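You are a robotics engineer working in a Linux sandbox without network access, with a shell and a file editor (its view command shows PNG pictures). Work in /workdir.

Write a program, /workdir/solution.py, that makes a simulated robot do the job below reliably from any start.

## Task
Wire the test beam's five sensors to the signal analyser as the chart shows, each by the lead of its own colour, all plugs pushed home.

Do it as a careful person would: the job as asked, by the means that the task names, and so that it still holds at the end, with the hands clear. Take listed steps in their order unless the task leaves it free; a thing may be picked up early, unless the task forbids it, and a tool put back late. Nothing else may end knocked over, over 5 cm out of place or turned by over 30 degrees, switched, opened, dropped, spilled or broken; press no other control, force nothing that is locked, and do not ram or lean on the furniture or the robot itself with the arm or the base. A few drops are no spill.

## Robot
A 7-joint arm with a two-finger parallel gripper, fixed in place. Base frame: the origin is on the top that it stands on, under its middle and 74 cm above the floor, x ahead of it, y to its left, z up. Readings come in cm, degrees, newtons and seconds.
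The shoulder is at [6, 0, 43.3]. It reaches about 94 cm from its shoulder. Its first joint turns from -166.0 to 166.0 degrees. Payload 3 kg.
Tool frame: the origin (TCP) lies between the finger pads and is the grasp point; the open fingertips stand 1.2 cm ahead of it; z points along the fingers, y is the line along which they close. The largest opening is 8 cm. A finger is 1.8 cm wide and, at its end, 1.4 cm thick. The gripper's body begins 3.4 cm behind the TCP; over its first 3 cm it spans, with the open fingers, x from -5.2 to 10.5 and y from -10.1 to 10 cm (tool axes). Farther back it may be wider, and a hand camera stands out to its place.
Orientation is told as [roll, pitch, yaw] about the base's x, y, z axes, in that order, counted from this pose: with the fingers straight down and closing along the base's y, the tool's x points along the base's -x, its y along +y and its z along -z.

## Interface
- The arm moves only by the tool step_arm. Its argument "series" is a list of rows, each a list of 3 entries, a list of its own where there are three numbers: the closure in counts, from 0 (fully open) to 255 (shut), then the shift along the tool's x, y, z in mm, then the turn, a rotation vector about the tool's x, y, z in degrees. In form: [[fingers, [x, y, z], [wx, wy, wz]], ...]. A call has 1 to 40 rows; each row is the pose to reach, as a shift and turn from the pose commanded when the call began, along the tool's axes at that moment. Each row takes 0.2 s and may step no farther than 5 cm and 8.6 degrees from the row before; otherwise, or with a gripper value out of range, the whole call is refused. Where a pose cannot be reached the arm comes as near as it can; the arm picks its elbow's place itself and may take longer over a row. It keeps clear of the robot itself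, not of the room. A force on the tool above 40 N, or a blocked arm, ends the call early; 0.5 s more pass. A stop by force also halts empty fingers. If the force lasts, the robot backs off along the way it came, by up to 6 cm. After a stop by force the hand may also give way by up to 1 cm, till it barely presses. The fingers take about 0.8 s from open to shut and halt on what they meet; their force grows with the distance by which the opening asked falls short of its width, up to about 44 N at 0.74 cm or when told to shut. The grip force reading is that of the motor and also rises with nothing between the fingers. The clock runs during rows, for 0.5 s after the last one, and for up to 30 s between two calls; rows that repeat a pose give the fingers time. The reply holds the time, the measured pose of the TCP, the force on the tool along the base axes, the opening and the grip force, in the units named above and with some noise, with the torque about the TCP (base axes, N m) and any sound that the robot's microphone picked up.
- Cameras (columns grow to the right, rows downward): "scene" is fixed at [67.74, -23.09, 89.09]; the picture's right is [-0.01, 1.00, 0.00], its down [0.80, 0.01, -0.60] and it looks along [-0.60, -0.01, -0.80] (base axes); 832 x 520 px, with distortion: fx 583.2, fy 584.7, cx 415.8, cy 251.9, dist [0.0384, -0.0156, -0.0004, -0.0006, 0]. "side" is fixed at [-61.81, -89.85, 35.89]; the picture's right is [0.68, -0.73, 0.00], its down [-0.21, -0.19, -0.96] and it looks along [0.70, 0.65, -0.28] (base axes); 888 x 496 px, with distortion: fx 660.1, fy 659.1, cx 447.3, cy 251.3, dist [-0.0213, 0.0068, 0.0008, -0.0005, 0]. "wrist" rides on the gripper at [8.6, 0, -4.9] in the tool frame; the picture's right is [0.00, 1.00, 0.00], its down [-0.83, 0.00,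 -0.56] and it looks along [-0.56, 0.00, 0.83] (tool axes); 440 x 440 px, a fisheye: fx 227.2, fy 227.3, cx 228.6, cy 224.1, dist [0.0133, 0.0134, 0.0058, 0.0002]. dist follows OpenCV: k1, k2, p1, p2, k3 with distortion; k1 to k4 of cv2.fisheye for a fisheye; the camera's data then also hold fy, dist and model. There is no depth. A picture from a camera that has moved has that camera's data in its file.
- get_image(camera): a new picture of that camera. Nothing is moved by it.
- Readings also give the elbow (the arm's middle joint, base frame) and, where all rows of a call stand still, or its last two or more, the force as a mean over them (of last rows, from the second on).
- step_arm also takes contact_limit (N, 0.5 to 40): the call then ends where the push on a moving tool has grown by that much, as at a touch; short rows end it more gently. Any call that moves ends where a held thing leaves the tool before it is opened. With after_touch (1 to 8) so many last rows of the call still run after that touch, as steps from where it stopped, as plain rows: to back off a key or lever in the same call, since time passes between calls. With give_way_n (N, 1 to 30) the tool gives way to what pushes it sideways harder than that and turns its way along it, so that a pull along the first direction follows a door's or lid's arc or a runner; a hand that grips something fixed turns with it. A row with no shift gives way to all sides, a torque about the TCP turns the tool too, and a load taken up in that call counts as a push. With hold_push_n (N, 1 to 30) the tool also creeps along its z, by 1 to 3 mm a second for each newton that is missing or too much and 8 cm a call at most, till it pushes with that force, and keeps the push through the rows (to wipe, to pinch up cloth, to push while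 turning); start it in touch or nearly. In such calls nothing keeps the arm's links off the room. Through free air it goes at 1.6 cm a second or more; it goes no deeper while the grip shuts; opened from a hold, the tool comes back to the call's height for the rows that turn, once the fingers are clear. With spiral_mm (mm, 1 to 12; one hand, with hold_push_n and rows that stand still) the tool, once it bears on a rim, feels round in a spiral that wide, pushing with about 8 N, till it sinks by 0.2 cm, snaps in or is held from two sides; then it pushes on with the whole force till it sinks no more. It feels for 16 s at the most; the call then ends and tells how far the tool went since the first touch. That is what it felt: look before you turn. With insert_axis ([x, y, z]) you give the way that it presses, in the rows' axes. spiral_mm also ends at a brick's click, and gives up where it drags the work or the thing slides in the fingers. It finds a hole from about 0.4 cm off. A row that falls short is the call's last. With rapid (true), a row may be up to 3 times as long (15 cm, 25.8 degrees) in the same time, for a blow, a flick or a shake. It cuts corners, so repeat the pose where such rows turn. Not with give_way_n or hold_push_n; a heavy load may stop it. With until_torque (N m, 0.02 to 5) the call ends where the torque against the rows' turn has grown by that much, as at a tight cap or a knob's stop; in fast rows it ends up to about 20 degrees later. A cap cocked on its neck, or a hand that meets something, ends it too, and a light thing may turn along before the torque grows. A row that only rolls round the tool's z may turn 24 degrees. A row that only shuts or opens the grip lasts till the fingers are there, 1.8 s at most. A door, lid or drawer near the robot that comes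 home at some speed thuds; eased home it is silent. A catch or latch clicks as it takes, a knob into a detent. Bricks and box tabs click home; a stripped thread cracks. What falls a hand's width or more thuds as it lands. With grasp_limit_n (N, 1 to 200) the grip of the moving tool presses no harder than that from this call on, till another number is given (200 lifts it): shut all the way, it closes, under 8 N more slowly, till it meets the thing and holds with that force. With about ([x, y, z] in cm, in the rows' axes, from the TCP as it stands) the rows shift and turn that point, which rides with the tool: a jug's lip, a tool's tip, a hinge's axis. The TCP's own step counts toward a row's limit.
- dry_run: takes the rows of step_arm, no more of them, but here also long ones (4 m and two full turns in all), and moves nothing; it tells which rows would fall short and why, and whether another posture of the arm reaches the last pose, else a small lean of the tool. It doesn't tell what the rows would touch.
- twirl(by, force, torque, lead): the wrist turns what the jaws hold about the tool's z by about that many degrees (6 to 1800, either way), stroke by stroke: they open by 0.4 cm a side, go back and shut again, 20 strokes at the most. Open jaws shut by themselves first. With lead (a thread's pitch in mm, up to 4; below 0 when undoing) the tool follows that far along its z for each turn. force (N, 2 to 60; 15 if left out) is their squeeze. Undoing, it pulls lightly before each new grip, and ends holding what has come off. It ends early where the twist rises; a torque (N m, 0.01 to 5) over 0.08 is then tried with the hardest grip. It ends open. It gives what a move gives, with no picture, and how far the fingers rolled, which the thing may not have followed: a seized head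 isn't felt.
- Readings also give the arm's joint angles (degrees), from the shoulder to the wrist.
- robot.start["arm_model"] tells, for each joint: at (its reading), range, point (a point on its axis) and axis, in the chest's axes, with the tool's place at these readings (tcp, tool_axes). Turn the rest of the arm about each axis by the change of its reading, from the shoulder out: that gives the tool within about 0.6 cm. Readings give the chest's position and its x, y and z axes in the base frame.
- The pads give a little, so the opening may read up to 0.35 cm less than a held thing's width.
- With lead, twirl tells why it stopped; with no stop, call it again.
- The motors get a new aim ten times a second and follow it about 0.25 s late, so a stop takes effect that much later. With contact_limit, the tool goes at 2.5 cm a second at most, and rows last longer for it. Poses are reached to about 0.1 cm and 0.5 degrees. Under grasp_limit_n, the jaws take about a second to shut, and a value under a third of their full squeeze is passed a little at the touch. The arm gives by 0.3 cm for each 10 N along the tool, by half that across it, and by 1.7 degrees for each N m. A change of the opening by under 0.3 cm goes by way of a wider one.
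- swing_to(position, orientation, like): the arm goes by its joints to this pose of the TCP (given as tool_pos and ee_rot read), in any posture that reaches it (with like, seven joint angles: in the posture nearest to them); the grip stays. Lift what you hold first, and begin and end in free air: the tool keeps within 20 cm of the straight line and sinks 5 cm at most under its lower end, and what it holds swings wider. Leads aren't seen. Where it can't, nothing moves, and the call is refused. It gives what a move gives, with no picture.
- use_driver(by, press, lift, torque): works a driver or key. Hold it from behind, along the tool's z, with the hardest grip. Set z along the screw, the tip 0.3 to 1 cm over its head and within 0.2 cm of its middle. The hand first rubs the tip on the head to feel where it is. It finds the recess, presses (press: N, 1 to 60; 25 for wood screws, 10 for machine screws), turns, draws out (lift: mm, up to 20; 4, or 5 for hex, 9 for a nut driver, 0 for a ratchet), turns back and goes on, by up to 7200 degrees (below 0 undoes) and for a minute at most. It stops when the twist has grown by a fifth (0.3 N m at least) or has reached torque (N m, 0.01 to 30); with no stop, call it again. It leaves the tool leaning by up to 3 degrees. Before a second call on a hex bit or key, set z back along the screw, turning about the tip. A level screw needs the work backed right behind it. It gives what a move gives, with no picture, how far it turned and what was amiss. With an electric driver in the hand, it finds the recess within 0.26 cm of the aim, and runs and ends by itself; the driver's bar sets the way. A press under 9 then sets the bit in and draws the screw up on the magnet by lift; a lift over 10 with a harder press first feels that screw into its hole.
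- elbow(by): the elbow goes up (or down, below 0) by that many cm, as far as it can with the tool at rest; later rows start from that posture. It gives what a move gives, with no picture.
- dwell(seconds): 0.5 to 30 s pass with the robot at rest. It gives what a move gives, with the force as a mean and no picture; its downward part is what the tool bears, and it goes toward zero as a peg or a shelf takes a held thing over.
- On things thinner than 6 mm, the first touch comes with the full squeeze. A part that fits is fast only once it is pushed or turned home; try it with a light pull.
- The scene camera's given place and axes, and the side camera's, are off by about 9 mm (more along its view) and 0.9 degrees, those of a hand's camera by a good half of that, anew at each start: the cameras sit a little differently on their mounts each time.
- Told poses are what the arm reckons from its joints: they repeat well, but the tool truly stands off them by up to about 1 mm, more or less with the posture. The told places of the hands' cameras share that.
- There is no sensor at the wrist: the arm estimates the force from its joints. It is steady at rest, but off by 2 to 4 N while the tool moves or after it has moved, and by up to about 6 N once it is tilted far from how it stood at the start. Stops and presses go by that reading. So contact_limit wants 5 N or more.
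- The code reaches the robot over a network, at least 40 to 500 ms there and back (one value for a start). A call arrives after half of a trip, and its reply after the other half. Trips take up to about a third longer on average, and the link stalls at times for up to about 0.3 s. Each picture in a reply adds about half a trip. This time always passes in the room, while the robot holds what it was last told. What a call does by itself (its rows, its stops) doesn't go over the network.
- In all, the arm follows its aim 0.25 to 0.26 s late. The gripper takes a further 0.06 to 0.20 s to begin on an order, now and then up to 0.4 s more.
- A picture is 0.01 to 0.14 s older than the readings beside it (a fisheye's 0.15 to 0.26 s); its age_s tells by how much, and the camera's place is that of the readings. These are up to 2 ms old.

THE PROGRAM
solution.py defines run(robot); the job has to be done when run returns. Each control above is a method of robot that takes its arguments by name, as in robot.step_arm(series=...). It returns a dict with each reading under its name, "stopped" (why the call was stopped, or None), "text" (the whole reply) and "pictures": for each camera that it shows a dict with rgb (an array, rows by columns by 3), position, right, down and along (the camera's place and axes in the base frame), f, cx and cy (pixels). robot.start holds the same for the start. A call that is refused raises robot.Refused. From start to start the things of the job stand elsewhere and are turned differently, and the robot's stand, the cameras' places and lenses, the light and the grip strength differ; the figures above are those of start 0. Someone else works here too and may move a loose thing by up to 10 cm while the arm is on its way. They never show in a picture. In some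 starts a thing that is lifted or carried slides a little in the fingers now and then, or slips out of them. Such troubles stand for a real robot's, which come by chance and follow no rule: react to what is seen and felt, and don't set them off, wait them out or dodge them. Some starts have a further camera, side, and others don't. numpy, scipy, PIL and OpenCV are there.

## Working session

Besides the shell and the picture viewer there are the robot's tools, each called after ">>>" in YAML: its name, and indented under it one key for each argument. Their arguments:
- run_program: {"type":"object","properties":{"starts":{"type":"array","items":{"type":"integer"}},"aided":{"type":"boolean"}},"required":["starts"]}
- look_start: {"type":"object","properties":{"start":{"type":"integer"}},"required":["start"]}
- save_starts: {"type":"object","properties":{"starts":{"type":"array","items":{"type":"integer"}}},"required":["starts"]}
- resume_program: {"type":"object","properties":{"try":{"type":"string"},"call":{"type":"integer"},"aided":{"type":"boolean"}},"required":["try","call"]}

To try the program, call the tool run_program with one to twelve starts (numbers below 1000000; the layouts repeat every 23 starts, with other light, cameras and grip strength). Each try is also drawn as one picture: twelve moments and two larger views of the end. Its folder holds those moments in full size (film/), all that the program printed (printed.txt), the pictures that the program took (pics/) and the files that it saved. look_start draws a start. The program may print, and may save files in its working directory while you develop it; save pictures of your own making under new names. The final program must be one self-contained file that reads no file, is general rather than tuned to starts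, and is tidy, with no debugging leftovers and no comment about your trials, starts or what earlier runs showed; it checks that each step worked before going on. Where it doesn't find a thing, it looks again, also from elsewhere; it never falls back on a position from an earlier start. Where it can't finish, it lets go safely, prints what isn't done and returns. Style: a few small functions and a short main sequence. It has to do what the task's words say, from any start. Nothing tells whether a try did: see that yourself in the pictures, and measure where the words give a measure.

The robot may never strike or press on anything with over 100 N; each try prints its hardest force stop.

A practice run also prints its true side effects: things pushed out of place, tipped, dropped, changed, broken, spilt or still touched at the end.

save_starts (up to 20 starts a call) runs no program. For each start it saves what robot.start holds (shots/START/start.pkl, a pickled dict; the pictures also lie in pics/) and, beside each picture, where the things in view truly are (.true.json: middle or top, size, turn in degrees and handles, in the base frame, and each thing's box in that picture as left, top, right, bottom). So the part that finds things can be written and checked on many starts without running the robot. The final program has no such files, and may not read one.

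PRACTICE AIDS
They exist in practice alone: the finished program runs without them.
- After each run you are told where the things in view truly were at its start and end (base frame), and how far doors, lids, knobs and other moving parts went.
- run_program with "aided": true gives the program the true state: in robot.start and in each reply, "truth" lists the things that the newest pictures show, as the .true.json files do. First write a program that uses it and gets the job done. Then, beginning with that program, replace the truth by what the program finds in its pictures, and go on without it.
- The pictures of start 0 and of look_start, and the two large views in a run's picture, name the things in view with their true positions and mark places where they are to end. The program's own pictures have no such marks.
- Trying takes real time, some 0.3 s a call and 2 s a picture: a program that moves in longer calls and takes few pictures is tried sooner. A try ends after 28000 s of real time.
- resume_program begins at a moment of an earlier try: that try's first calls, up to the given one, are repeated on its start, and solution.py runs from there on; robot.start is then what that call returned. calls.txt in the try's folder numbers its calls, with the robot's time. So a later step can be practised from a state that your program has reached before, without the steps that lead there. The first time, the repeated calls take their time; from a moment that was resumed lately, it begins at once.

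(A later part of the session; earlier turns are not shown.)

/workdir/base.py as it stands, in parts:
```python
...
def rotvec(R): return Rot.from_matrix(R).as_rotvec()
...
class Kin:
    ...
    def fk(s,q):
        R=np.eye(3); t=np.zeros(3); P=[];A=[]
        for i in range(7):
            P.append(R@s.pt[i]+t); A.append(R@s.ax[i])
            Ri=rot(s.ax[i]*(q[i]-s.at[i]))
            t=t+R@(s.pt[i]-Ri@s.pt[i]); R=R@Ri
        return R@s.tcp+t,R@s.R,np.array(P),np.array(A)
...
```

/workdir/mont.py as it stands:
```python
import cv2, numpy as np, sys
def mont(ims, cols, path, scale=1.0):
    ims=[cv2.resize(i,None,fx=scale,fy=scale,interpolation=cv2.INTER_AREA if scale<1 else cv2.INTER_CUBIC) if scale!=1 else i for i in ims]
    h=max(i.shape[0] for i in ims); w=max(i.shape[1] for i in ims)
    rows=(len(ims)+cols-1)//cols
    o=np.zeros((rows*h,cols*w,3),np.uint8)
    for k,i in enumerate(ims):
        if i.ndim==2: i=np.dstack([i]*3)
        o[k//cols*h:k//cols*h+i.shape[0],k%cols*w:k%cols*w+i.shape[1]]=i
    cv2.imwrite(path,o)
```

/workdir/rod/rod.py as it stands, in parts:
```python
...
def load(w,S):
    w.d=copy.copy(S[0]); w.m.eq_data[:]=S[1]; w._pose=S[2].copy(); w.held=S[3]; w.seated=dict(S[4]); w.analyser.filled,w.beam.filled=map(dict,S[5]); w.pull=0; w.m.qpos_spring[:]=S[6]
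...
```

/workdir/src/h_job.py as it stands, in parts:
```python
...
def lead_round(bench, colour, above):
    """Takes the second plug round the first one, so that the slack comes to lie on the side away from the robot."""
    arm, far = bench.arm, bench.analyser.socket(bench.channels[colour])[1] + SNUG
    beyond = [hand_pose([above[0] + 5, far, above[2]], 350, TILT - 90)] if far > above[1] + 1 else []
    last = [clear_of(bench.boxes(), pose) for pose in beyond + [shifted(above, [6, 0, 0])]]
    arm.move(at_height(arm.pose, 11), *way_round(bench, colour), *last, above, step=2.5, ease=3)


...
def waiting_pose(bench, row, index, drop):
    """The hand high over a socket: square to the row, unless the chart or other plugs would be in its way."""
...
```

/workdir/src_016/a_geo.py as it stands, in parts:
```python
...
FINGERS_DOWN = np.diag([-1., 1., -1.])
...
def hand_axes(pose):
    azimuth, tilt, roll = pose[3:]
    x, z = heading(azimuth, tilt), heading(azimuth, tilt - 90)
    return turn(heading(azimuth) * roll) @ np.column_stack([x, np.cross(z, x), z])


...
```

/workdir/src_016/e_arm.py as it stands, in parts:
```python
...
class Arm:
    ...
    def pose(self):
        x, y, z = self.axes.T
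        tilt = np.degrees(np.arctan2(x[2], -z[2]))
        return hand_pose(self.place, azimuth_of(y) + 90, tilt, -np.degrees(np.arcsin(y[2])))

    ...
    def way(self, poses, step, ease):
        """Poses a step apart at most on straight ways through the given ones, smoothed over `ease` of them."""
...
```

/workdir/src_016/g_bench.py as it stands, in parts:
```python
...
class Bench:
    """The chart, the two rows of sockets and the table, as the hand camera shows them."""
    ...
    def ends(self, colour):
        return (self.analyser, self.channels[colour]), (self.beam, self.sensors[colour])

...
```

View /workdir/v/b.png

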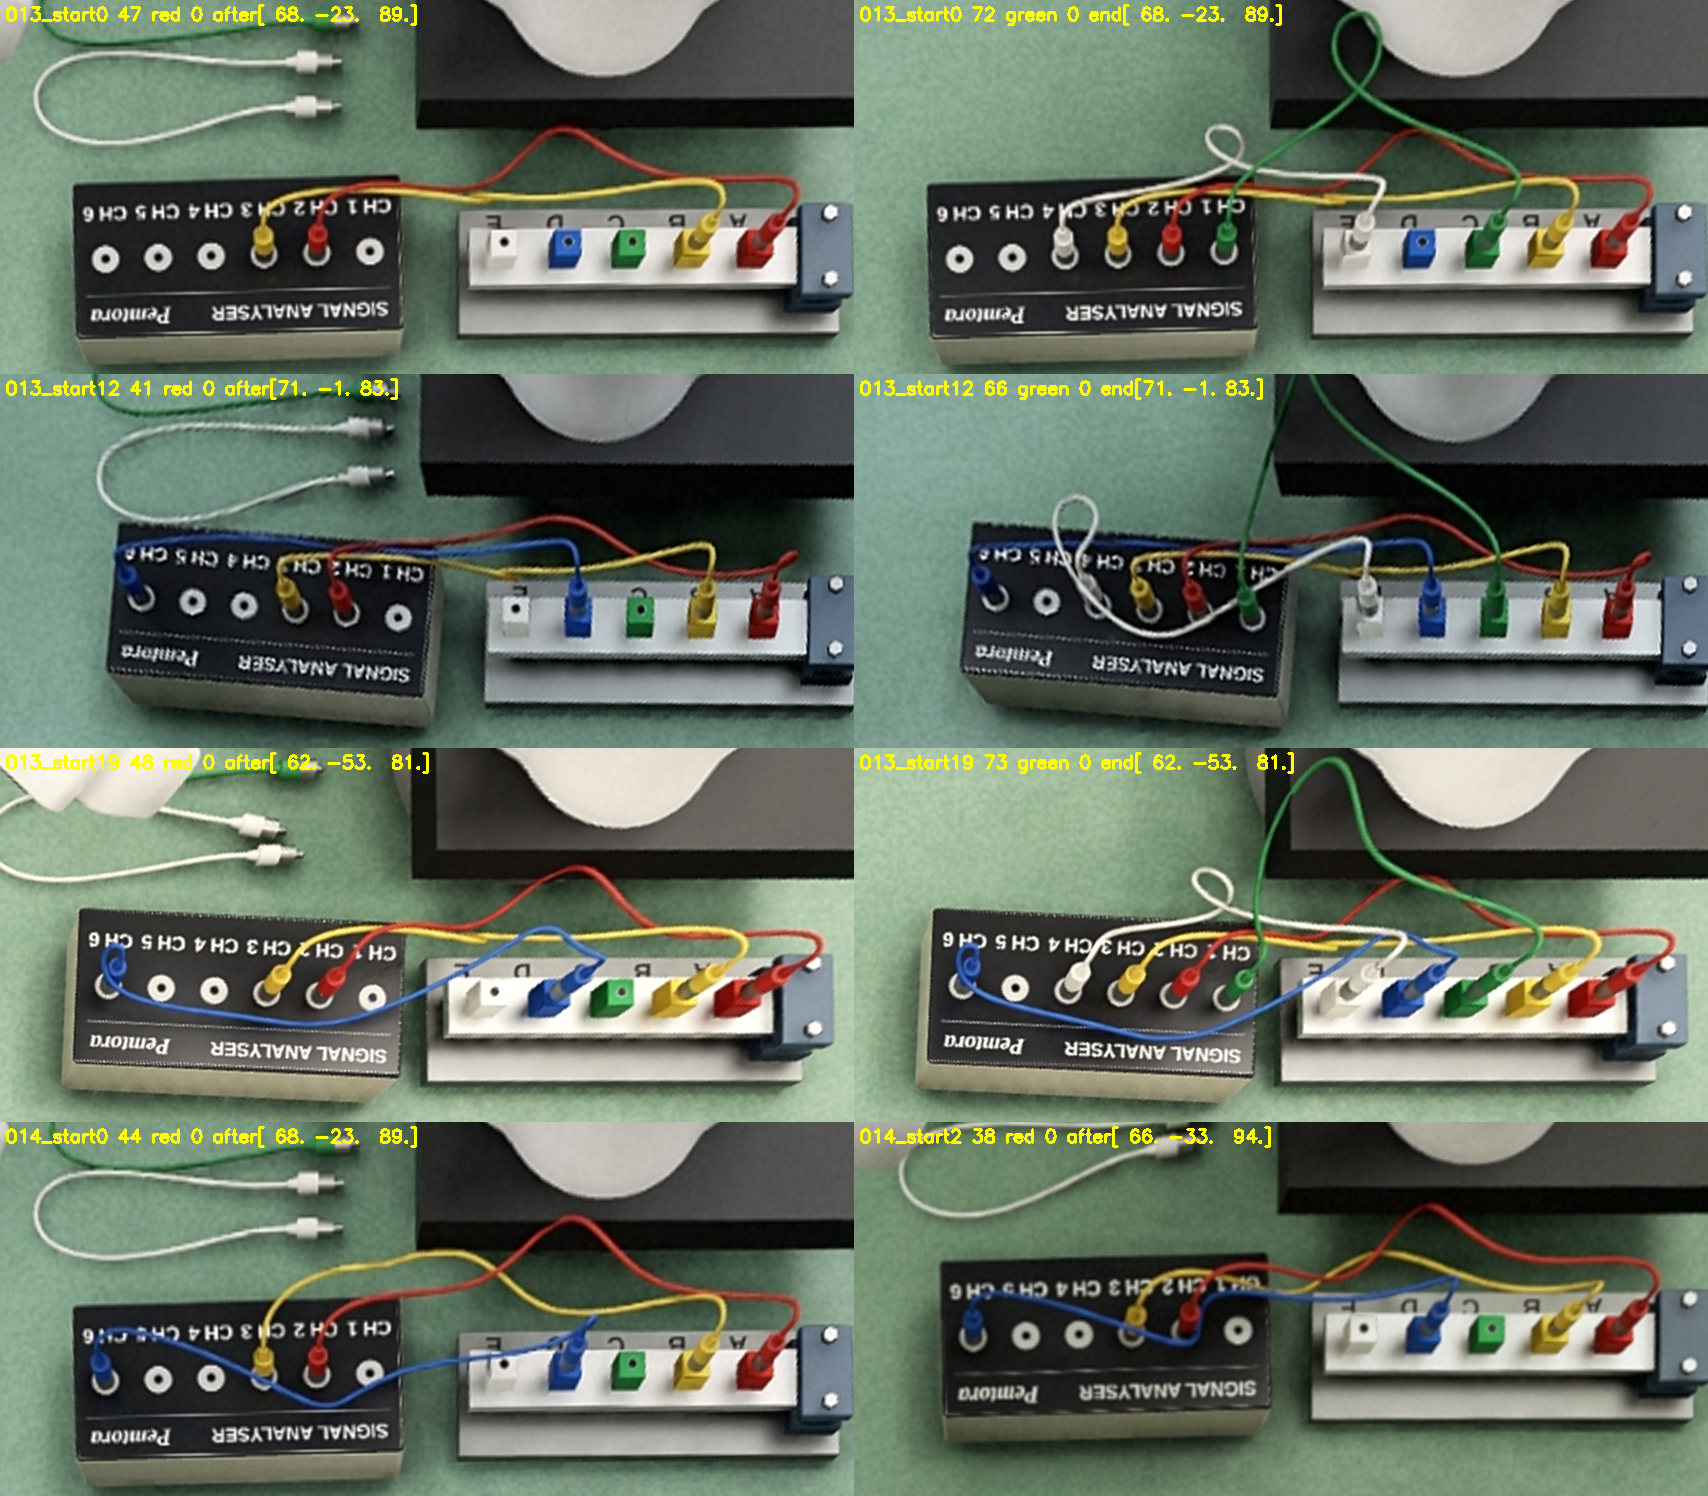

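```bash
cd /workdir && grep -E "short" runs/016_*/log.txt | sed 's/runs.016_//; s/\\n/ /g' | cut -c1-210 | head -14; grep -A0 -E "^\[(4[0-5][0-9]) " runs/016_start2/log.txt | cut -c1-200; echo; grep -E "^\[(7[2-5][0-9]|6[1-3][0-9]) " runs/016_start22/log.txt | cut -c1-220; grep -B4 -A3 "passed its limit" runs/016_start22/moves.txt runs/016_start12/moves.txt | cut -c1-200
```

```text
start2/log.txt:[451 c181 p34] short [ 21.91  12.86  17.35  -0.11 -45.     0.  ] [ 31.17 -22.14  18.03 260.02   5.1    0.2 ] [-136.0, 28.8, 79.6, 161.4, -76.6, 32.4, -65.9] 26
start2/log.txt:out of reach, approached as far as the arm can: row 1 (row 1: the arm would meet the robot's body; short by 2.0 cm and 7.0 degrees)
start2/log.txt:[452 c182 p34] short [ 11.36 -41.81  16.   240.    25.     0.  ] [ 31.17 -22.13  18.13 260.02   5.1    0.2 ] [-136.4, 28.8, 80.1, 161.4, -76.3, 32.5, -66.1] .26
start2/log.txt:out of reach, approached as far as the arm can: row 2 (row 2: the arm would meet the robot's body; short by 0.8 cm and 2.0 degrees)
start2/log.txt:[728 c305 p60] short [ 22.18   3.26  17.35  -0.11 -45.     0.  ] [ 30.88 -13.53  17.96 260.99   4.1   -0.1 ] [13.1, -5.2, -52.6, 173.7, -46.3, 10.6, -74.7] 1.26
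start2/log.txt:out of reach, approached as far as the arm can: row 7 (row 7: the arm would meet the robot's body; short by 1.5 cm and 6.0 degrees)
start2/log.txt:[730 c306 p60] short [ 11.26 -33.73  16.   240.    25.     0.  ] [ 30.87 -13.02  18.57 262.29   2.9   -0.2 ] [22.6, -10.3, -63.9, 173.5, -51.2, 15.1, -73.3] 1.26
start2/log.txt:out of reach, approached as far as the arm can: row 3 (row 3: the arm would meet the robot's body; short by 1.3 cm and 5.0 degrees)
start2/log.txt:[887 c378 p79] short [-11.74 -24.62   6.74 210.75   0.     0.  ] [ -4.66 -26.33  20.   191.07   8.6   -0.2 ] [-163.8, -98.8, 103.0, 171.7, 101.9, 88.5, -166.8] e: 0.0
start2/log.txt:out of reach, approached as far as the arm can: row 8 (row 8: joint 1, 2, 4 at its end (1 is at the shoulder); short by 2.4 cm and 7.0 degrees)
start2/log.txt:[906 c387 p82] short [-11.77 -24.67   6.74 210.75   0.     0.  ] [ -4.54 -26.22  19.93 190.71   8.1    0.1 ] [-163.7, -98.6, 103.0, 171.9, 102.3, 88.8, -166.6] joint angles: [-163.7, -98.6, 103.0
start2/log.txt:out of reach, approached as far as the arm can: row 8 (row 8: joint 1, 2, 4 at its end (1 is at the shoulder); short by 2.6 cm and 7.0 degrees)
start22/log.txt:[332 c142 p29] short [  9.76 -33.    52.   249.83  20.     0.  ] [  8.39 -33.36  38.84 249.75  27.2    0.09] [-129.3, -29.6, 40.1, 145.5, -163.2, -32.8, 9.3] orce: 36.3
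start22/log.txt:out of reach, approached as far as the arm can: row 17 (row 17: joint 5, 6 at its end (1 is at the shoulder); short by 2.5 cm and 1.0 degrees)
[407 c163 p32] after [ 13.96 -41.02  25.93 -59.17 -45.     0.07] [([12.1, -22.7, 3.5], None, 10.5), ([22.5, -19.6, 6.5], 1, None), ([0.0, -40.0, 0.7], 90, None)]
[407 c163 p32] === red 0
[416 c167 p33] plugs red [array([ -0.3 , -40.35, 237.75,   0.87]), array([ 25.3 , -15.57, 216.75,   0.58])]
[416 c167 p33] options [(0.037286025, array([ -0.3 , -40.35, 237.75]), (0, 45, 0))]
[428 c170 p33] flattened [-0.02  0.   -0.04]
[433 c174 p34] close [  1.2  -40.52 223.5 ] 0.87 (0, 45, 0)
[433 c174 p34] under [ 0. -0. -0.] 0.0
[441 c177 p34] down 0.01
[442 c178 p34] gripped 0.01 1.26
[444 c179 p34] azimuth 0.0 0.5
[451 c181 p34] short [ 21.91  12.86  17.35  -0.11 -45.     0.  ] [ 31.17 -22.14  18.03 260.02   5.1    0.2 ] [-136.0, 28.8, 79.6, 161.4, -76.6, 32.4, -65.9] 26
--
[451 c181 p34] TROUBLE plug_next_end a pose is out of reach
[452 c182 p34] short [ 11.36 -41.81  16.   240.    25.     0.  ] [ 31.17 -22.13  18.13 260.02   5.1    0.2 ] [-136.4, 28.8, 80.1, 161.4, -76.3, 32.5, -66.1] .26
--
[452 c182 p34] TROUBLE free_hand a pose is out of reach
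[453 c183 p34] NOTE step_arm None ['heard: thud']
[454 c185 p35] after [ 31.17 -22.13  18.12 259.52   5.1    0.2 ] [([20.6, -19.8, 5.7], None, 10.4), ([22.5, -19.6, 6.5], 1, None), ([34.8, -17.4, 1.1], 69, None)]
[454 c185 p35] === red 1

[611 c269 p59] after [ 13.97 -40.93  25.99 -59.19 -44.9   -0.21] [([23.3, -9.6, 7.9], None, 11.4), ([23.3, -22.5, 6.5], 0, None), ([22.4, 8.2, 6.9], 2, None)]
[611 c269 p59] === white 0
[617 c272 p60] plugs white [array([  1.92, -16.82, 275.25,   0.85]), array([  4.  , -16.8 , 106.5 ,   0.83]), array([ -2.18, -27.52, 120.75,   0.73]), array([  6.2 , -23.15, 113.25,   0.67]), array([  1.92, -26.3 ,  84. 
[617 c272 p60] options [(4.2827206, array([  4. , -16.8, 106.5]), (0, 45, 0)), (4.313264698068718, array([ -2.18, -27.52, 120.75]), (0, 45, 0))]
[624 c275 p61] close [  4.   -16.75 108.  ] 0.77 (0, 45, 0)
[624 c275 p61] under [0.29 0.09 0.  ] 0.21
[630 c278 p61] down 0.73
[632 c279 p61] gripped 0.73 1.13
[633 c280 p61] TROUBLE plug_next_end the white plug is not held well
[726 c320 p68] plugs white [array([  0.2 , -43.25, 230.25,   0.93]), array([ 13.65, -20.55, 174.  ,   0.69]), array([ 11.45, -20.22, 348.  ,   0.68]), array([  8.02, -19.62, 170.25,   0.65]), array([  2.  , -57.55, 206.2
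[726 c320 p68] options [(0.0, array([  0.2 , -43.25, 230.25]), (0, 45, 0))]
[738 c323 p68] flattened [-0.01  0.02  0.03]
[742 c327 p69] close [  0.1 -43.1 228. ] 0.94 (0, 45, 0)
[742 c327 p69] under [ 0. -0. -0.] 0.0
[750 c330 p69] down -0.01
[751 c331 p69] NOTE step_arm stopped in row 1: the force on the tool passed its limit at 40 N (the readings are from after the stop); the commanded pose is now the measured one []
[751 c331 p69] gripped -0.01 1.29
[753 c332 p69] azimuth 20.0 0.5
runs/016_start22/moves.txt-326 dwell {'seconds': 0.5} 742.2 [2.97, -39.97, 7.02] [0.2, 44.7, 50.7] [2.8, 0.7, -1.6] 2.11 [-115, 34, 23, 148, -136, 53, -14]  
runs/016_start22/moves.txt-328 step_arm  744.2 [0.65, -42.43, 3.39] [0.4, 45.3, 48.3] [2.7, 2.1, -2.1] 2.11 [-115, 42, 21, 141, -138, 54, -14]  
runs/016_start22/moves.txt-329 step_arm {'contact_limit': 7} 748.9 [0.64, -42.51, 1.51] [0.0, 45.1, 48.0] [0.4, 1.7, 4.2] 2.11 [-115, 46, 20, 139, -140, 56, -13]  
runs/016_start22/moves.txt-330 step_arm  750.1 [0.64, -42.51, 1.51] [0.0, 45.1, 48.0] [0.4, 1.8, 4.2] 2.11 [-115, 46, 20, 139, -140, 56, -13]  
runs/016_start22/moves.txt:331 step_arm  751.3 [0.73, -42.43, 1.5] [-0.5, 44.8, 47.7] [1.5, 0.8, -1.5] 1.29 [-115, 46, 20, 139, -140, 55, -13] stopped in row 1: the force on the tool passed its limit 
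runs/016_start22/moves.txt-332 step_arm  752.8 [3.01, -39.83, 7.0] [-0.1, 45.1, 47.9] [1.8, -0.2, -2.7] 1.29 [-115, 35, 24, 148, -134, 54, -13]  
runs/016_start22/moves.txt-333 step_arm  758.6 [31.36, -24.96, 18.09] [-0.2, -5.0, 90.1] [-0.2, 0.1, -0.6] 1.29 [-130, 22, 73, 158, -45, 26, -105]  
runs/016_start22/moves.txt-334 step_arm  765.7 [21.8, -6.41, 17.31] [-0.2, -45.2, -159.9] [2.4, 0.5, -2.1] 1.29 [-108, 74, 78, 162, -72, 110, -146]  
--
runs/016_start12/moves.txt-207 step_arm  512.8 [2.05, -45.12, 5.94] [-0.1, 45.1, 59.0] [0.2, 0.5, -1.0] 0.0 [-117, 39, 22, 140, -146, 49, -19]  
runs/016_start12/moves.txt-208 step_arm  514.7 [2.11, -45.13, 7.01] [0.3, 45.0, 59.6] [0.0, 0.1, -2.1] 2.11 [-117, 37, 22, 141, -145, 47, -20]  
runs/016_start12/moves.txt-209 dwell {'seconds': 0.5} 515.9 [2.11, -45.13, 7.01] [0.3, 45.0, 59.6] [0.1, 0.1, -2.1] 2.11 [-117, 37, 22, 141, -145, 47, -20]  
runs/016_start12/moves.txt-211 step_arm  518.2 [0.4, -48.02, 3.34] [0.3, 45.0, 60.1] [-0.6, 1.7, -0.2] 2.11 [-118, 45, 20, 133, -149, 47, -21]  
runs/016_start12/moves.txt:212 step_arm {'contact_limit': 7} 522.3 [0.34, -48.14, 1.5] [0.3, 45.0, 60.1] [-1.7, 1.8, -0.8] 2.11 [-117, 48, 20, 131, -150, 48, -20] stopped in row 18: the force on the t
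runs/016_start12/moves.txt-213 step_arm  523.6 [0.33, -48.14, 1.5] [0.3, 45.0, 60.1] [-1.7, 1.7, -1.2] 2.11 [-117, 48, 20, 131, -150, 48, -20]  
runs/016_start12/moves.txt-214 step_arm  525.3 [0.33, -48.12, 1.65] [0.3, 45.1, 60.1] [-1.8, 1.3, 0.9] 1.29 [-117, 48, 20, 131, -150, 48, -20]  
runs/016_start12/moves.txt-215 step_arm  526.8 [2.06, -45.06, 6.94] [0.3, 45.0, 60.1] [-0.8, -1.3, -1.7] 1.29 [-118, 37, 23, 141, -146, 47, -20]  
```

```bash
cd /workdir && cat rod/c12.py; tail -20 rod/c12.out
```

```text
from rod import *
def one(a):
    k,b,snug=a; w=None; o=f'{a}'; P=vary(k)
    for c in ['green','red','yellow','white','blue']:
        w=grow(w,c,P); i=0 if w.side(c,0)<0 else 1; az=w.analyser.pose[3]+450
        w.pick(c,i); lay(w,np.array({**SPOT,'green':(3,-44,236)}[c],float),above_of(w.analyser,CH[c],az)); w.seat(w.analyser,CH[c],az); come_back(w); o+=f' | {c[0]} {w.cover:.1f}'
        w.pick(c,1-i); bb=b if c in('green','red') else min(b,385 if c!='blue' else 370); ab=above_of(w.beam,SN[c],bb); w.pull=0
        w.move(at_height(w.pose,11),*coil(w.analyser.socket(CH[c]),ab,snug,5,back=[6,0,0]),step=2.5,ease=3)
        o+=f' F{w.pull:.1f}'; w.seat(w.beam,SN[c],bb); come_back(w); o+=f' {w.cover:.1f}'; w.shot(f'{a}')
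    return o+' gaps '+' '.join(f'{w.gap(c):.1f}' for c in w.colours),w.film
if __name__=='__main__':
    R=Pool(2).map(one,[(k,b,s) for b,s in ((395,33),(360,33)) for k in range(3)],1)
    for o,_ in R: print(o)
    mont([trim(f) for _,F in R for f in F],5,'/workdir/v/c.png',1)
(0, 395, 33) | g 9.0 F0.4 7.2 | r 0.5 F0.3 9.0 | y 3.1 F0.3 0.4 | w 3.0 F0.3 1.2 | b 5.8 F0.2 0.4 gaps 6.2 6.2 5.6 7.3 6.1
(1, 395, 33) | g 9.0 F0.2 6.7 | r 0.6 F0.3 9.0 | y 3.1 F0.3 0.4 | w 3.0 F0.2 1.5 | b 5.1 F0.3 1.3 gaps 6.5 5.8 4.7 7.3 6.5
(2, 395, 33) | g 9.0 F0.2 8.0 | r 0.9 F0.2 9.0 | y 3.1 F0.3 0.4 | w 3.0 F0.2 0.4 | b 5.1 F0.3 0.4 gaps 6.1 6.0 6.2 7.3 5.4
(0, 360, 33) | g 9.0 F0.4 5.5 | r 0.6 F0.3 9.0 | y 3.1 F0.3 5.9 | w 2.9 F0.3 0.4 | b 5.5 F0.4 0.4 gaps 6.2 5.9 5.4 6.9 5.9
(1, 360, 33) | g 9.0 F0.2 8.7 | r 0.8 F0.3 9.0 | y 3.2 F0.3 5.7 | w 3.0 F0.3 1.2 | b 6.9 F0.3 2.0 gaps 6.5 4.6 4.7 6.9 6.3
(2, 360, 33) | g 9.0 F0.2 7.5 | r 0.8 F0.2 9.0 | y 3.6 F0.3 2.7 | w 3.1 F0.2 1.7 | b 5.0 F0.3 0.6 gaps 6.1 5.8 5.0 6.7 5.3
```

```bash
cd /workdir && ls runs/016_start2; sed -n 176,182p runs/016_start2/calls.txt | cut -c1-300; sed -n 40,60p base.py; grep -E "^(17[3-9]|18[0-2]|6[0-3]) " runs/016_start2/moves.txt | cut -c1-170; echo; grep -E "^(13[5-9]|14[0-3]) " runs/016_start22/moves.txt | cut -c1-170; cat dev.py; python -c "
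import pickle; s=pickle.load(open('shots/0/start.pkl','rb')); print(s['arm_model'])"
```

```text
calls.txt
film
film.png
log.pkl
log.txt
moves.txt
pics
printed.txt
solution.py
176 439.4 s step_arm
177 440.8 s step_arm
178 442.3 s step_arm
179 443.9 s step_arm
180 449.6 s step_arm
181 450.6 s step_arm
182 451.8 s step_arm
                hit=((q<=s.lim[:,0])&(dq<0))|((q>=s.lim[:,1])&(dq>0))
                if not hit.any(): break
                free[hit]=0
            dq*=min(1,.3/np.abs(dq).max())
            q=np.clip(q+dq,s.lim[:,0],s.lim[:,1])
        return q,False
def cam_of(pic):
    return np.array(pic['position'],float),np.column_stack([pic['right'],pic['down'],pic['along']])
def project(pic,X,cam=None):
    c,R=cam or cam_of(pic)
    Y=(np.asarray(X,float)-c)@R; d=pic['dist']
    if pic['model']=='fisheye':
        r=np.hypot(Y[...,0],Y[...,1])+1e-9; th=np.arctan2(r,Y[...,2]); t2=th*th
        k=th*(1+t2*(d[0]+t2*(d[1]+t2*(d[2]+t2*d[3]))))/r
        x,y=Y[...,0]*k,Y[...,1]*k
    else:
        a,b=Y[...,0]/Y[...,2],Y[...,1]/Y[...,2]; r2=a*a+b*b; k=1+r2*(d[0]+r2*(d[1]+r2*d[4]))
        x=a*k+2*d[2]*a*b+d[3]*(r2+2*a*a); y=b*k+d[2]*(r2+2*b*b)+2*d[3]*a*b
    return np.stack([pic['f']*x+pic['cx'],pic['fy']*y+pic['cy']],-1)
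def rays(pic,uv,cam=None):
    c,R=cam or cam_of(pic); uv=np.asarray(uv,float); d=pic['dist']
60 step_arm  143.2 [4.0, -48.35, 1.6] [0.5, 45.1, 62.3] [-0.9, 2.1, 2.0] 1.29 [-113, 48, 21, 131, -147, 49, -21]  
61 step_arm  144.7 [5.63, -45.26, 6.97] [0.2, 45.1, 62.2] [-2.7, 2.3, 0.6] 1.29 [-114, 37, 24, 141, -143, 48, -20]  
62 step_arm  151.3 [30.21, -12.3, 18.18] [-0.1, -9.9, 94.9] [-1.4, -1.0, -0.1] 1.29 [-56, -7, 33, 173, 37, 21, -153]  
63 step_arm  157.1 [21.98, 3.23, 17.31] [-0.2, -45.1, 179.9] [-1.1, 1.8, 0.8] 1.29 [-36, 4, 41, 167, 3, 55, -176]  
173 dwell {'seconds': 0.5} 432.7 [2.11, -36.66, 7.05] [0.0, 45.0, 58.0] [-2.3, 1.9, 0.3] 2.1 [-119, 33, 24, 154, -149, 55, -12]  
175 step_arm  435.1 [1.76, -39.96, 3.33] [0.1, 45.0, 43.7] [-1.7, 2.8, 1.8] 2.1 [-117, 43, 24, 144, -134, 59, -12]  
176 step_arm {'contact_limit': 7} 439.4 [1.83, -39.96, 1.53] [0.0, 45.0, 43.2] [-2.5, 2.3, 1.8] 2.1 [-116, 46, 23, 142, -135, 60, -11] stopped in row 18: the force on the
177 step_arm  440.8 [1.82, -39.97, 1.53] [0.1, 45.0, 43.2] [-2.3, 2.3, 1.4] 2.1 [-116, 46, 23, 142, -135, 60, -11]  
178 step_arm  442.3 [1.82, -40.0, 1.64] [0.0, 45.1, 43.2] [-2.2, 1.0, 2.5] 1.26 [-116, 46, 23, 142, -135, 60, -11]  
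179 step_arm  443.9 [4.38, -37.45, 6.92] [0.1, 44.9, 43.8] [-2.2, 2.0, -0.3] 1.26 [-116, 35, 28, 151, -128, 58, -11]  
180 step_arm  449.6 [31.18, -22.1, 18.03] [-0.3, 5.0, 80.0] [-0.9, -1.0, 0.2] 1.26 [-136, 29, 80, 161, -77, 32, -66]  
181 step_arm  450.6 [31.17, -22.14, 18.03] [-0.2, 5.1, 80.0] [-0.7, -0.1, 0.2] 1.26 [-136, 29, 80, 161, -77, 32, -66]  
182 step_arm  451.8 [31.17, -22.13, 18.13] [-0.2, 5.1, 80.0] [-1.2, 0.2, -0.2] 1.26 [-136, 29, 80, 161, -76, 32, -66]  

135 dwell {'seconds': 0.5} 316.8 [5.45, -34.15, 7.0] [0.3, 45.0, 68.2] [1.8, 0.1, -1.3] 2.11 [-117, 32, 24, 159, -155, 58, -12]  
137 step_arm  318.9 [3.72, -37.41, 3.33] [-0.5, 45.2, 69.2] [1.9, 0.6, -1.3] 2.11 [-117, 41, 20, 150, -162, 57, -13]  
138 step_arm {'contact_limit': 7} 323.1 [3.77, -37.34, 1.49] [-0.1, 44.8, 69.9] [1.5, -0.7, -0.6] 2.11 [-116, 44, 19, 148, -163, 58, -13] stopped in row 18: the force on 
139 step_arm  324.4 [3.77, -37.34, 1.49] [-0.2, 44.8, 69.9] [1.4, -0.9, -1.4] 2.11 [-116, 44, 19, 148, -163, 58, -13]  
140 step_arm  325.9 [3.79, -37.32, 1.62] [-0.2, 45.0, 69.9] [0.9, -1.6, 0.8] 1.29 [-116, 44, 19, 148, -163, 58, -13]  
141 step_arm  327.4 [4.93, -34.07, 6.98] [0.1, 44.9, 69.9] [1.4, -0.5, -2.7] 1.29 [-117, 32, 23, 159, -158, 57, -12]  
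142 step_arm  331.6 [8.39, -33.36, 38.84] [-0.1, 27.2, 69.7] [1.1, -0.4, -2.5] 1.29 [-129, -30, 40, 146, -163, -33, 9]  
143 step_arm  334.0 [3.23, -29.62, 20.78] [0.0, 42.7, 39.9] [1.7, -0.1, -2.5] 1.29 [-164, -40, 87, 164, -126, 0, 16]  
import pickle,time,glob,sys
from mont import mont
for f in sorted(glob.glob('/workdir/src/[a-y]_*.py')): exec(compile(open(f).read(),f,'exec'))
np.set_printoptions(suppress=True,linewidth=200,precision=2)
def calib008(s,ks=(1,2,3,4,0,9,10,8),pitch=4.8,top=5.6,verbose=False):
    L=pickle.load(open(f'runs/008_start{s}/log.pkl','rb')); m=np.zeros(6)
    V=[View(p,m) for p in L]
    A=Row(6,4.,5.2,1.3); B=Row(5,pitch,top,.7)
    ok=A.find(V[1],.12),B.find(V[1],.12); S=[]
    for k in ks:
        for row in (A,B):
            for i in row.free():
                p=row.spot(V[k],i,1.9)
                if p is not None and np.linalg.norm(p-V[k].place)<32: S.append((V[k],row,i,V[k].pixels(p)))
        e=calibrate(m,[A,B],S)
        if verbose: print(k,len(S),m,A.pose,B.pose,round(e,3))
    return L,V,m,A,B,S,e
log=print
{'at': [-115.45, 13.13, -1.1, 120.89, 0.4, 45.96, -116.85], 'range': [[-164.0, 164.0], [-99.0, 99.0], [-164.0, 164.0], [6.0, 174.0], [-164.0, 164.0], [-33.0, 179.0], [-209.0, 119.0]], 'point': [[6.0, 0.0, 0.0], [6.0, 0.0, 0.0], [2.91, -6.48, 30.78], [-0.68, -13.67, 28.9], [-15.66, -43.46, 8.15], [-15.66, -43.46, 8.15], [-19.62, -51.32, -2.55]], 'axis': [[0.0, 0.0, 1.0], [0.9029, -0.4298, 0.0], [-0.0976, -0.2052, 0.9738], [0.8947, -0.4466, -0.0044], [-0.3239, -0.642, -0.6949], [0.8926, -0.4509, 0.0006], [0.0003, -0.0006, -1.0]], 'slides': [False, False, False, False, False, False, False], 'tcp': [-19.62, -51.33, -12.55], 'tool_axes': [[-1.0, -0.0008, -0.0003], [-0.0008, 1.0, -0.0006], [0.0003, -0.0006, -1.0]]}
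```

```bash
cd /workdir && cat > k1.py <<'E'
from dev import *
from base import Kin, rotvec
import re,ast
log=lambda *a:None
K=Kin(pickle.load(open('shots/0/start.pkl','rb')))
def moves(r):
    out=[]
    for l in open(f'runs/{r}/moves.txt'):
        m=re.findall(r'\[[^\[\]]*\]',l.split(' stopped')[0].split('heard')[0])
        m=[x for x in m if re.match(r'\[-?\d',x)]
        if len(m)>=4: out.append((int(l.split()[0]),l.split()[1],*[np.array(ast.literal_eval(x),float) for x in (m[-4],m[-3],m[-1])]))
    return out
class Fake(Arm):
    def __init__(s,p,e,q): s.reply={'tool_pos':p,'ee_rot':e,'joint angles':q}
def follow(q,stages,w=np.ones(7),rw=30,null=0,q0=None):
    q=np.radians(q); Q=[]
    for st in stages:
        p,R=st[:3],hand_axes(st)
        for it in range(30):
            p0,R0,P,A=K.fk(q); e=np.r_[p-p0,rw*rotvec(R@R0.T)]
            if np.linalg.norm(e)<.02: break
            J=np.vstack([np.cross(A,p0-P).T,rw*A.T])*w; Ji=J.T@np.linalg.inv(J@J.T+.5*np.eye(6)); dq=Ji@e
            if null and it==0: dq+=(np.eye(7)-Ji@J)@(np.radians(q0)-q)*null
            q=q+w*dq*min(1,.3/np.abs(dq).max())
        Q.append(np.degrees(q))
    return np.array(Q)
if __name__=='__main__':
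  for r in ('016_start0','016_start2'):
    M=moves(r)
    for a,b in zip(M,M[1:]):
        if b[0]>200: break
        f,g=Fake(*a[2:]),Fake(*b[2:])
        if np.linalg.norm(a[2]-b[2])>8 and (b[0]<22 or np.linalg.norm(b[2]-[14,-41,22])<1 or abs(a[2][2]-52)<3):
            Q=follow(a[4],f.way([g.pose],3.5,2)); print(b[0],f.pose.round(),g.pose.round(),b[4],(Q[-1]-b[4]).round())
E
python k1.py | head -50
```

```text
3 [ 14. -41.  22. 180.  20.  -0.] [ 26. -12.  20. 175.  35.   0.] [-83.  -7.  62. 164.  -6.  52. -14.] [-2. -1.  1.  0.  1.  0. -0.]
6 [ 26. -12.  20. 175.  35.   0.] [ 27.   5.  15. 195.  40.  -0.] [-55.  24.  60. 158. -29.  56.  22.] [-1.  1.  0.  0. -0. -0. -0.]
9 [ 27.   5.  15. 195.  40.  -0.] [ 24. -29.  17. 140.  35.   0.] [-92.  20.  36. 142. -23.  60.   4.] [-1.  0.  2. -0. -0. -0.  1.]
12 [ 24. -29.  17. 140.  35.   0.] [ 28. -26.  30. 195. -15.   0.] [-66. -26.  16. 167.  35.  37. -95.] [-2. -1.  1.  0.  1.  1. -1.]
15 [ 28. -26.  30. 195. -15.   0.] [ 13. -33.  17.  90.  15.  -0.] [-116.    9.   34.  156.   -5.   32.   13.] [ 1. -0. -0.  0.  0. -0. -0.]
33 [ -2. -37.  52.  90.  20.   0.] [ -4. -53.  50. -84. -15.   0.] [-104.    5.    5.  100.   -4.   90. -195.] [-4.  0.  4. -0. -0. -0.  0.]
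34 [ -4. -53.  50. -84. -15.   0.] [  9. -38.  35. -65. -30.  -0.] [-100.   -6.   18.  135.   -7.   79. -194.] [ 4.  0. -4.  0. -0.  0.  1.]
87 [ -4. -37.  52.  90.  20.   0.] [ -6. -53.  50. -85. -15.  -0.] [-101.    6.    0.   99.   -4.   90. -195.] [-6. -0.  6. -0. -1. -0. -0.]
88 [ -6. -53.  50. -85. -15.  -0.] [  9. -39.  35. -66. -30.   0.] [ -89.   -3.    7.  133.   -7.   80. -193.] [-3. -0.  2. -0. -0. -0.  0.]
140 [ 10. -60.  52. 180.  20.  -0.] [ -7. -53.  50. -86. -15.   0.] [-142.    8.   43.   98.   -8.   90. -192.] [-1.  0.  1.  0. -1.  0.  0.]
141 [ -7. -53.  50. -86. -15.   0.] [  9. -40.  35. -66. -30.  -0.] [-129.   -2.   47.  130.   -7.   80. -193.] [-5. -0.  5.  0.  0. -0. -1.]
195 [ -0. -29.  18. 170.   0.   0.] [ 14. -41.  22. 180.  20.  -0.] [-134.   11.   58.  146.  -45.   42.  -38.] [-42. -31.  48.   4.  46. -10. -33.]
3 [ 14. -41.  22. 180.  20.  -0.] [ 26. -12.  20. 175.  35.   0.] [-84.  -6.  61. 164.  -7.  53. -13.] [-1. -1.  2. -0.  1.  0. -1.]
6 [ 26. -12.  20. 175.  35.   0.] [ 28.   5.  15. 195.  40.  -0.] [-55.  24.  60. 158. -29.  56.  22.] [-0.  1. -0.  0. -0.  0.  0.]
9 [ 28.   5.  15. 195.  40.  -0.] [ 24. -28.  17. 140.  35.  -0.] [-93.  19.  38. 143. -22.  59.   5.] [-0.  0.  0.  0. -1. -0. -0.]
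12 [ 24. -28.  17. 140.  35.  -0.] [ 28. -26.  30. 195. -15.   0.] [-67. -26.  16. 167.  35.  37. -95.] [-1. -0.  2.  0.  1.  1. -1.]
15 [ 28. -26.  30. 195. -15.   0.] [ 12. -33.  17.  90.  15.  -0.] [-116.    8.   34.  158.   -4.   31.   12.] [-1. -0.  1.  0.  0. -0. -0.]
33 [ -2. -37.  52.  90.  20.   0.] [ -2. -54.  50. -81. -15.   0.] [-104.    8.    8.   96.   -5.   90. -195.] [-3. -0.  3.  0. -0.  1.  1.]
34 [ -2. -54.  50. -81. -15.   0.] [ 10. -39.  35. -64. -30.   0.] [ -93.   -4.   12.  134.   -7.   79. -193.] [-3. -0.  4. -0.  0. -0. -0.]
89 [ -4. -38.  52.  90.  20.   0.] [ -5. -51.  50. -84. -15.   0.] [-101.    2.    1.  104.   -4.   89. -196.] [-3. -0.  3. -0. -0. -0.  0.]
90 [ -5. -51.  50. -84. -15.   0.] [ 10. -37.  35. -64. -30.   0.] [ -95.   -6.   14.  136.   -6.   79. -194.] [ 4. -0. -3.  0. -1. -0.  1.]
132 [  3. -38.  18. 230.  45.  -0.] [ 14. -41.  22. 180.  20.  -0.] [-88.   5.  12. 148. -34.  38. -46.] [-1.  0.  2. -0. -1. -0.  0.]
149 [  6. -33.  52. 236.  20.  -0.] [ -5. -51.  50. -84. -15.   0.] [ -59.    2.  -42.  104.   -3.   88. -197.] [ 2.  0. -3. -0.  1.  0.  0.]
150 [ -5. -51.  50. -84. -15.   0.] [ 10. -37.  35. -65. -30.   0.] [ -53.   -7.  -27.  136.  -10.   80. -190.] [ 4. -0. -4.  0. -1. -0.  1.]
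186 [ 31. -22.  18. 260.   5.   0.] [ 14. -41.  22. 180.  20.   0.] [-153.   27.   77.  144.  -61.   55.  -28.] [ 5. -7. -5.  1.  6. -6. -4.]
197 [ 22. -56.  22. 180.  15.  -0.] [ 14. -41.  22. 180.  20.   0.] [-113.    7.   38.  147.  -39.   40.  -42.] [-4.  0.  4.  0. -1. -0.  0.]
```

```bash
cd /workdir && cat > k2.py <<'E'
from k1 import *
def fake_bench(ana,beam,chart):
    b=Bench(None); b.analyser.pose=np.array(ana,float); b.beam.pose=np.array(beam,float); b.chart=np.array(chart,float)
    b.channels={'red':1,'yellow':2,'green':0,'blue':5,'white':3}; b.sensors={'red':0,'yellow':1,'green':2,'blue':3,'white':4}; return b
class Model(Arm):
    def __init__(s,pose,q): s.Q=[]; s.set(pose,np.array(q,float)); s.closure=0
    def set(s,pose,q): s.reply={'tool_pos':pose[:3],'ee_rot':Rotation.from_matrix(hand_axes(pose)@FINGERS_DOWN).as_euler('xyz',degrees=True),'joint angles':q}
    def glide(s,*poses,step=3.5,ease=1,**k):
        st=s.way(poses,step,ease); Q=follow(s.reply['joint angles'],st); s.Q+=list(zip(st,Q)); s.set(st[-1],Q[-1]); return True
if __name__=='__main__':
    import re
    for r,n,c in (('016_start2',179,'red'),('016_start2',61,'green'),('016_start22',332,'white')):
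        l=[x for x in open(f'runs/{r}/log.txt') if 'survey' in x][0]; v=[np.array(x.split(),float) for x in re.findall(r'\[([-\d\. ]+)\]',l)]
        b=fake_bench(*v[1:4]); a=[m for m in moves(r) if m[0]==n][0]; b.arm=Model(Fake(*a[2:]).pose,a[4])
        lead_round(b,c,waiting_pose(b,*b.ends(c)[1],-.85)); print(r,c)
        for p,q in b.arm.Q[::4]:
            P=K.fk(np.radians(q))[2]; print(p.round(),q.round(),'elbow',P[3].round(),'wrist',P[5].round())
E
python k2.py
```

```text
azimuth 0.0 0.5
016_start2 red
[  4. -37.   8. 224.  45.  -0.] [-116.   34.   29.  151. -128.   58.  -12.] elbow [ -1. -23.  66.] wrist [  9. -30.  28.]
[  8. -40.  14. 232.  35.  -0.] [-120.   21.   33.  151. -120.   36.  -27.] elbow [  1. -18.  70.] wrist [  8. -33.  35.]
[ 16. -41.  16. 241.  24.   0.] [-117.   18.   36.  149.  -98.   24.  -51.] elbow [  3. -16.  71.] wrist [ 12. -35.  38.]
[ 25. -39.  18. 244.  21.   0.] [-111.   18.   43.  147.  -84.   28.  -55.] elbow [  6. -17.  71.] wrist [ 20. -33.  39.]
[ 30. -33.  18. 248.  17.   0.] [-109.   16.   50.  151.  -75.   26.  -58.] elbow [  8. -15.  72.] wrist [ 24. -29.  39.]
[ 31. -24.  18. 256.   9.   0.] [-113.    9.   61.  162.  -61.   16.  -70.] elbow [  9. -11.  74.] wrist [ 23. -22.  39.]
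[ 30. -16.  18. 275. -10.   0.] [-139.   21.   87.  168.  -39.   24. -108.] elbow [  3. -14.  73.] wrist [ 22. -18.  39.]
[ 29.  -8.  18. 297. -27.   0.] [-130.   34.   84.  167.  -35.   43. -124.] elbow [  0. -19.  69.] wrist [ 25. -16.  39.]
[ 29.   1.  18. 325. -35.   0.] [-105.   38.   79.  164.  -34.   52. -130.] elbow [  8. -22.  67.] wrist [31. -9. 38.]
[ 28.  11.  17. 353. -43.   0.] [ -72.   44.   72.  155.  -32.   63. -132.] elbow [ 21. -20.  64.] wrist [37.  3. 37.]
[ 23.  13.  17. 360. -45.   0.] [ -68.   45.   73.  161.  -34.   62. -130.] elbow [ 22. -19.  64.] wrist [33.  6. 36.]
azimuth 0.0 0.5
016_start2 green
[  6. -45.   8. 242.  45.  -0.] [-114.   36.   24.  142. -143.   48.  -20.] elbow [ -1. -24.  65.] wrist [  7. -36.  28.]
[  8. -42.  13. 241.  37.  -0.] [-116.   23.   27.  147. -131.   34.  -27.] elbow [  1. -19.  70.] wrist [  7. -35.  34.]
[ 14. -37.  16. 241.  24.   0.] [-113.   13.   30.  154. -106.   20.  -42.] elbow [  4. -15.  73.] wrist [ 10. -32.  38.]
[ 23. -35.  17. 243.  22.   0.] [-106.   12.   37.  154.  -89.   23.  -49.] elbow [  7. -14.  73.] wrist [ 18. -30.  39.]
[ 30. -31.  18. 247.  18.   0.] [-101.   12.   44.  154.  -75.   24.  -54.] elbow [  9. -13.  73.] wrist [ 24. -27.  39.]
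[ 31. -22.  18. 253.  12.   0.] [-101.    4.   52.  164.  -62.   15.  -62.] elbow [11. -8. 75.] wrist [ 24. -20.  39.]
[ 31. -14.  18. 270.  -5.   0.] [ -61.   -5.   38.  173.   31.   15. -144.] elbow [12. -1. 75.] wrist [25. -9. 39.]
[ 29.  -7.  18. 290. -24.   0.] [ -55.   -6.   35.  171.   38.   37. -165.] elbow [12.  0. 75.] wrist [28. -8. 40.]
[ 28.   3.  18. 314. -33.   0.] [ -46.   -3.   43.  169.   35.   45. -169.] elbow [13.  1. 75.] wrist [30. -1. 40.]
[ 27.  12.  17. 338. -41.   0.] [ -37.    8.   51.  161.   23.   50. -163.] elbow [18. -1. 74.] wrist [33.  7. 39.]
[ 27.  13.  17. 353. -45.   0.] [ -33.   15.   48.  156.    8.   56. -162.] elbow [20. -2. 73.] wrist [36.  9. 38.]
[ 27.   4.  17. 359. -45.   0.] [ -38.   11.   42.  158.   -2.   59. -171.] elbow [19. -3. 73.] wrist [36.  3. 38.]
[ 22.   3.  17. 360. -45.   0.] [ -39.    3.   45.  168.    3.   55. -176.] elbow [16. -0. 75.] wrist [30.  3. 38.]
azimuth 0.0 0.5
016_start22 white
[  3. -40.   8. 228.  45.   0.] [-115.   33.   25.  149. -133.   54.  -13.] elbow [ -1. -23.  66.] wrist [  7. -32.  28.]
[  6. -43.  13. 232.  38.   0.] [-117.   24.   28.  147. -124.   38.  -26.] elbow [  1. -19.  69.] wrist [  7. -35.  34.]
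[ 13. -48.  16. 240.  26.   0.] [-115.   24.   29.  138.  -98.   24.  -56.] elbow [  1. -19.  69.] wrist [  9. -40.  37.]
[ 21. -47.  17. 242.  22.   0.] [-110.   24.   35.  138.  -85.   27.  -62.] elbow [  4. -20.  69.] wrist [ 16. -39.  38.]
[ 30. -44.  18. 245.  20.   0.] [-105.   25.   41.  136.  -75.   32.  -65.] elbow [  6. -20.  69.] wrist [ 24. -37.  39.]
[ 32. -35.  18. 252.  13.   0.] [-107.   20.   48.  147.  -69.   26.  -69.] elbow [  7. -17.  71.] wrist [ 24. -31.  39.]
[ 32. -27.  18. 265.   0.   0.] [-122.   18.   65.  157.  -48.   22.  -97.] elbow [  6. -15.  72.] wrist [ 23. -25.  39.]
[ 31. -19.  18. 285. -20.   0.] [-133.   32.   78.  158.  -37.   41. -123.] elbow [ -1. -19.  69.] wrist [ 24. -24.  39.]
[ 29. -10.  18. 308. -31.   0.] [-125.   37.   80.  161.  -37.   53. -133.] elbow [  1. -21.  68.] wrist [ 27. -19.  39.]
[ 27.  -1.  18. 332. -39.   0.] [-105.   40.   77.  162.  -36.   60. -135.] elbow [  8. -23.  66.] wrist [ 31. -10.  38.]
[ 26.   4.  17. 352. -45.   0.] [ -85.   43.   73.  158.  -36.   68. -137.] elbow [ 16. -23.  65.] wrist [35. -3. 37.]
[ 27.  -4.  17. 358. -45.   0.] [ -91.   40.   72.  154.  -42.   75. -150.] elbow [ 13. -22.  66.] wrist [37. -9. 37.]
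[ 22.  -6.  17. 360. -45.   0.] [-103.   36.   77.  162.  -46.   73. -154.] elbow [  9. -21.  68.] wrist [ 32. -10.  38.]
```

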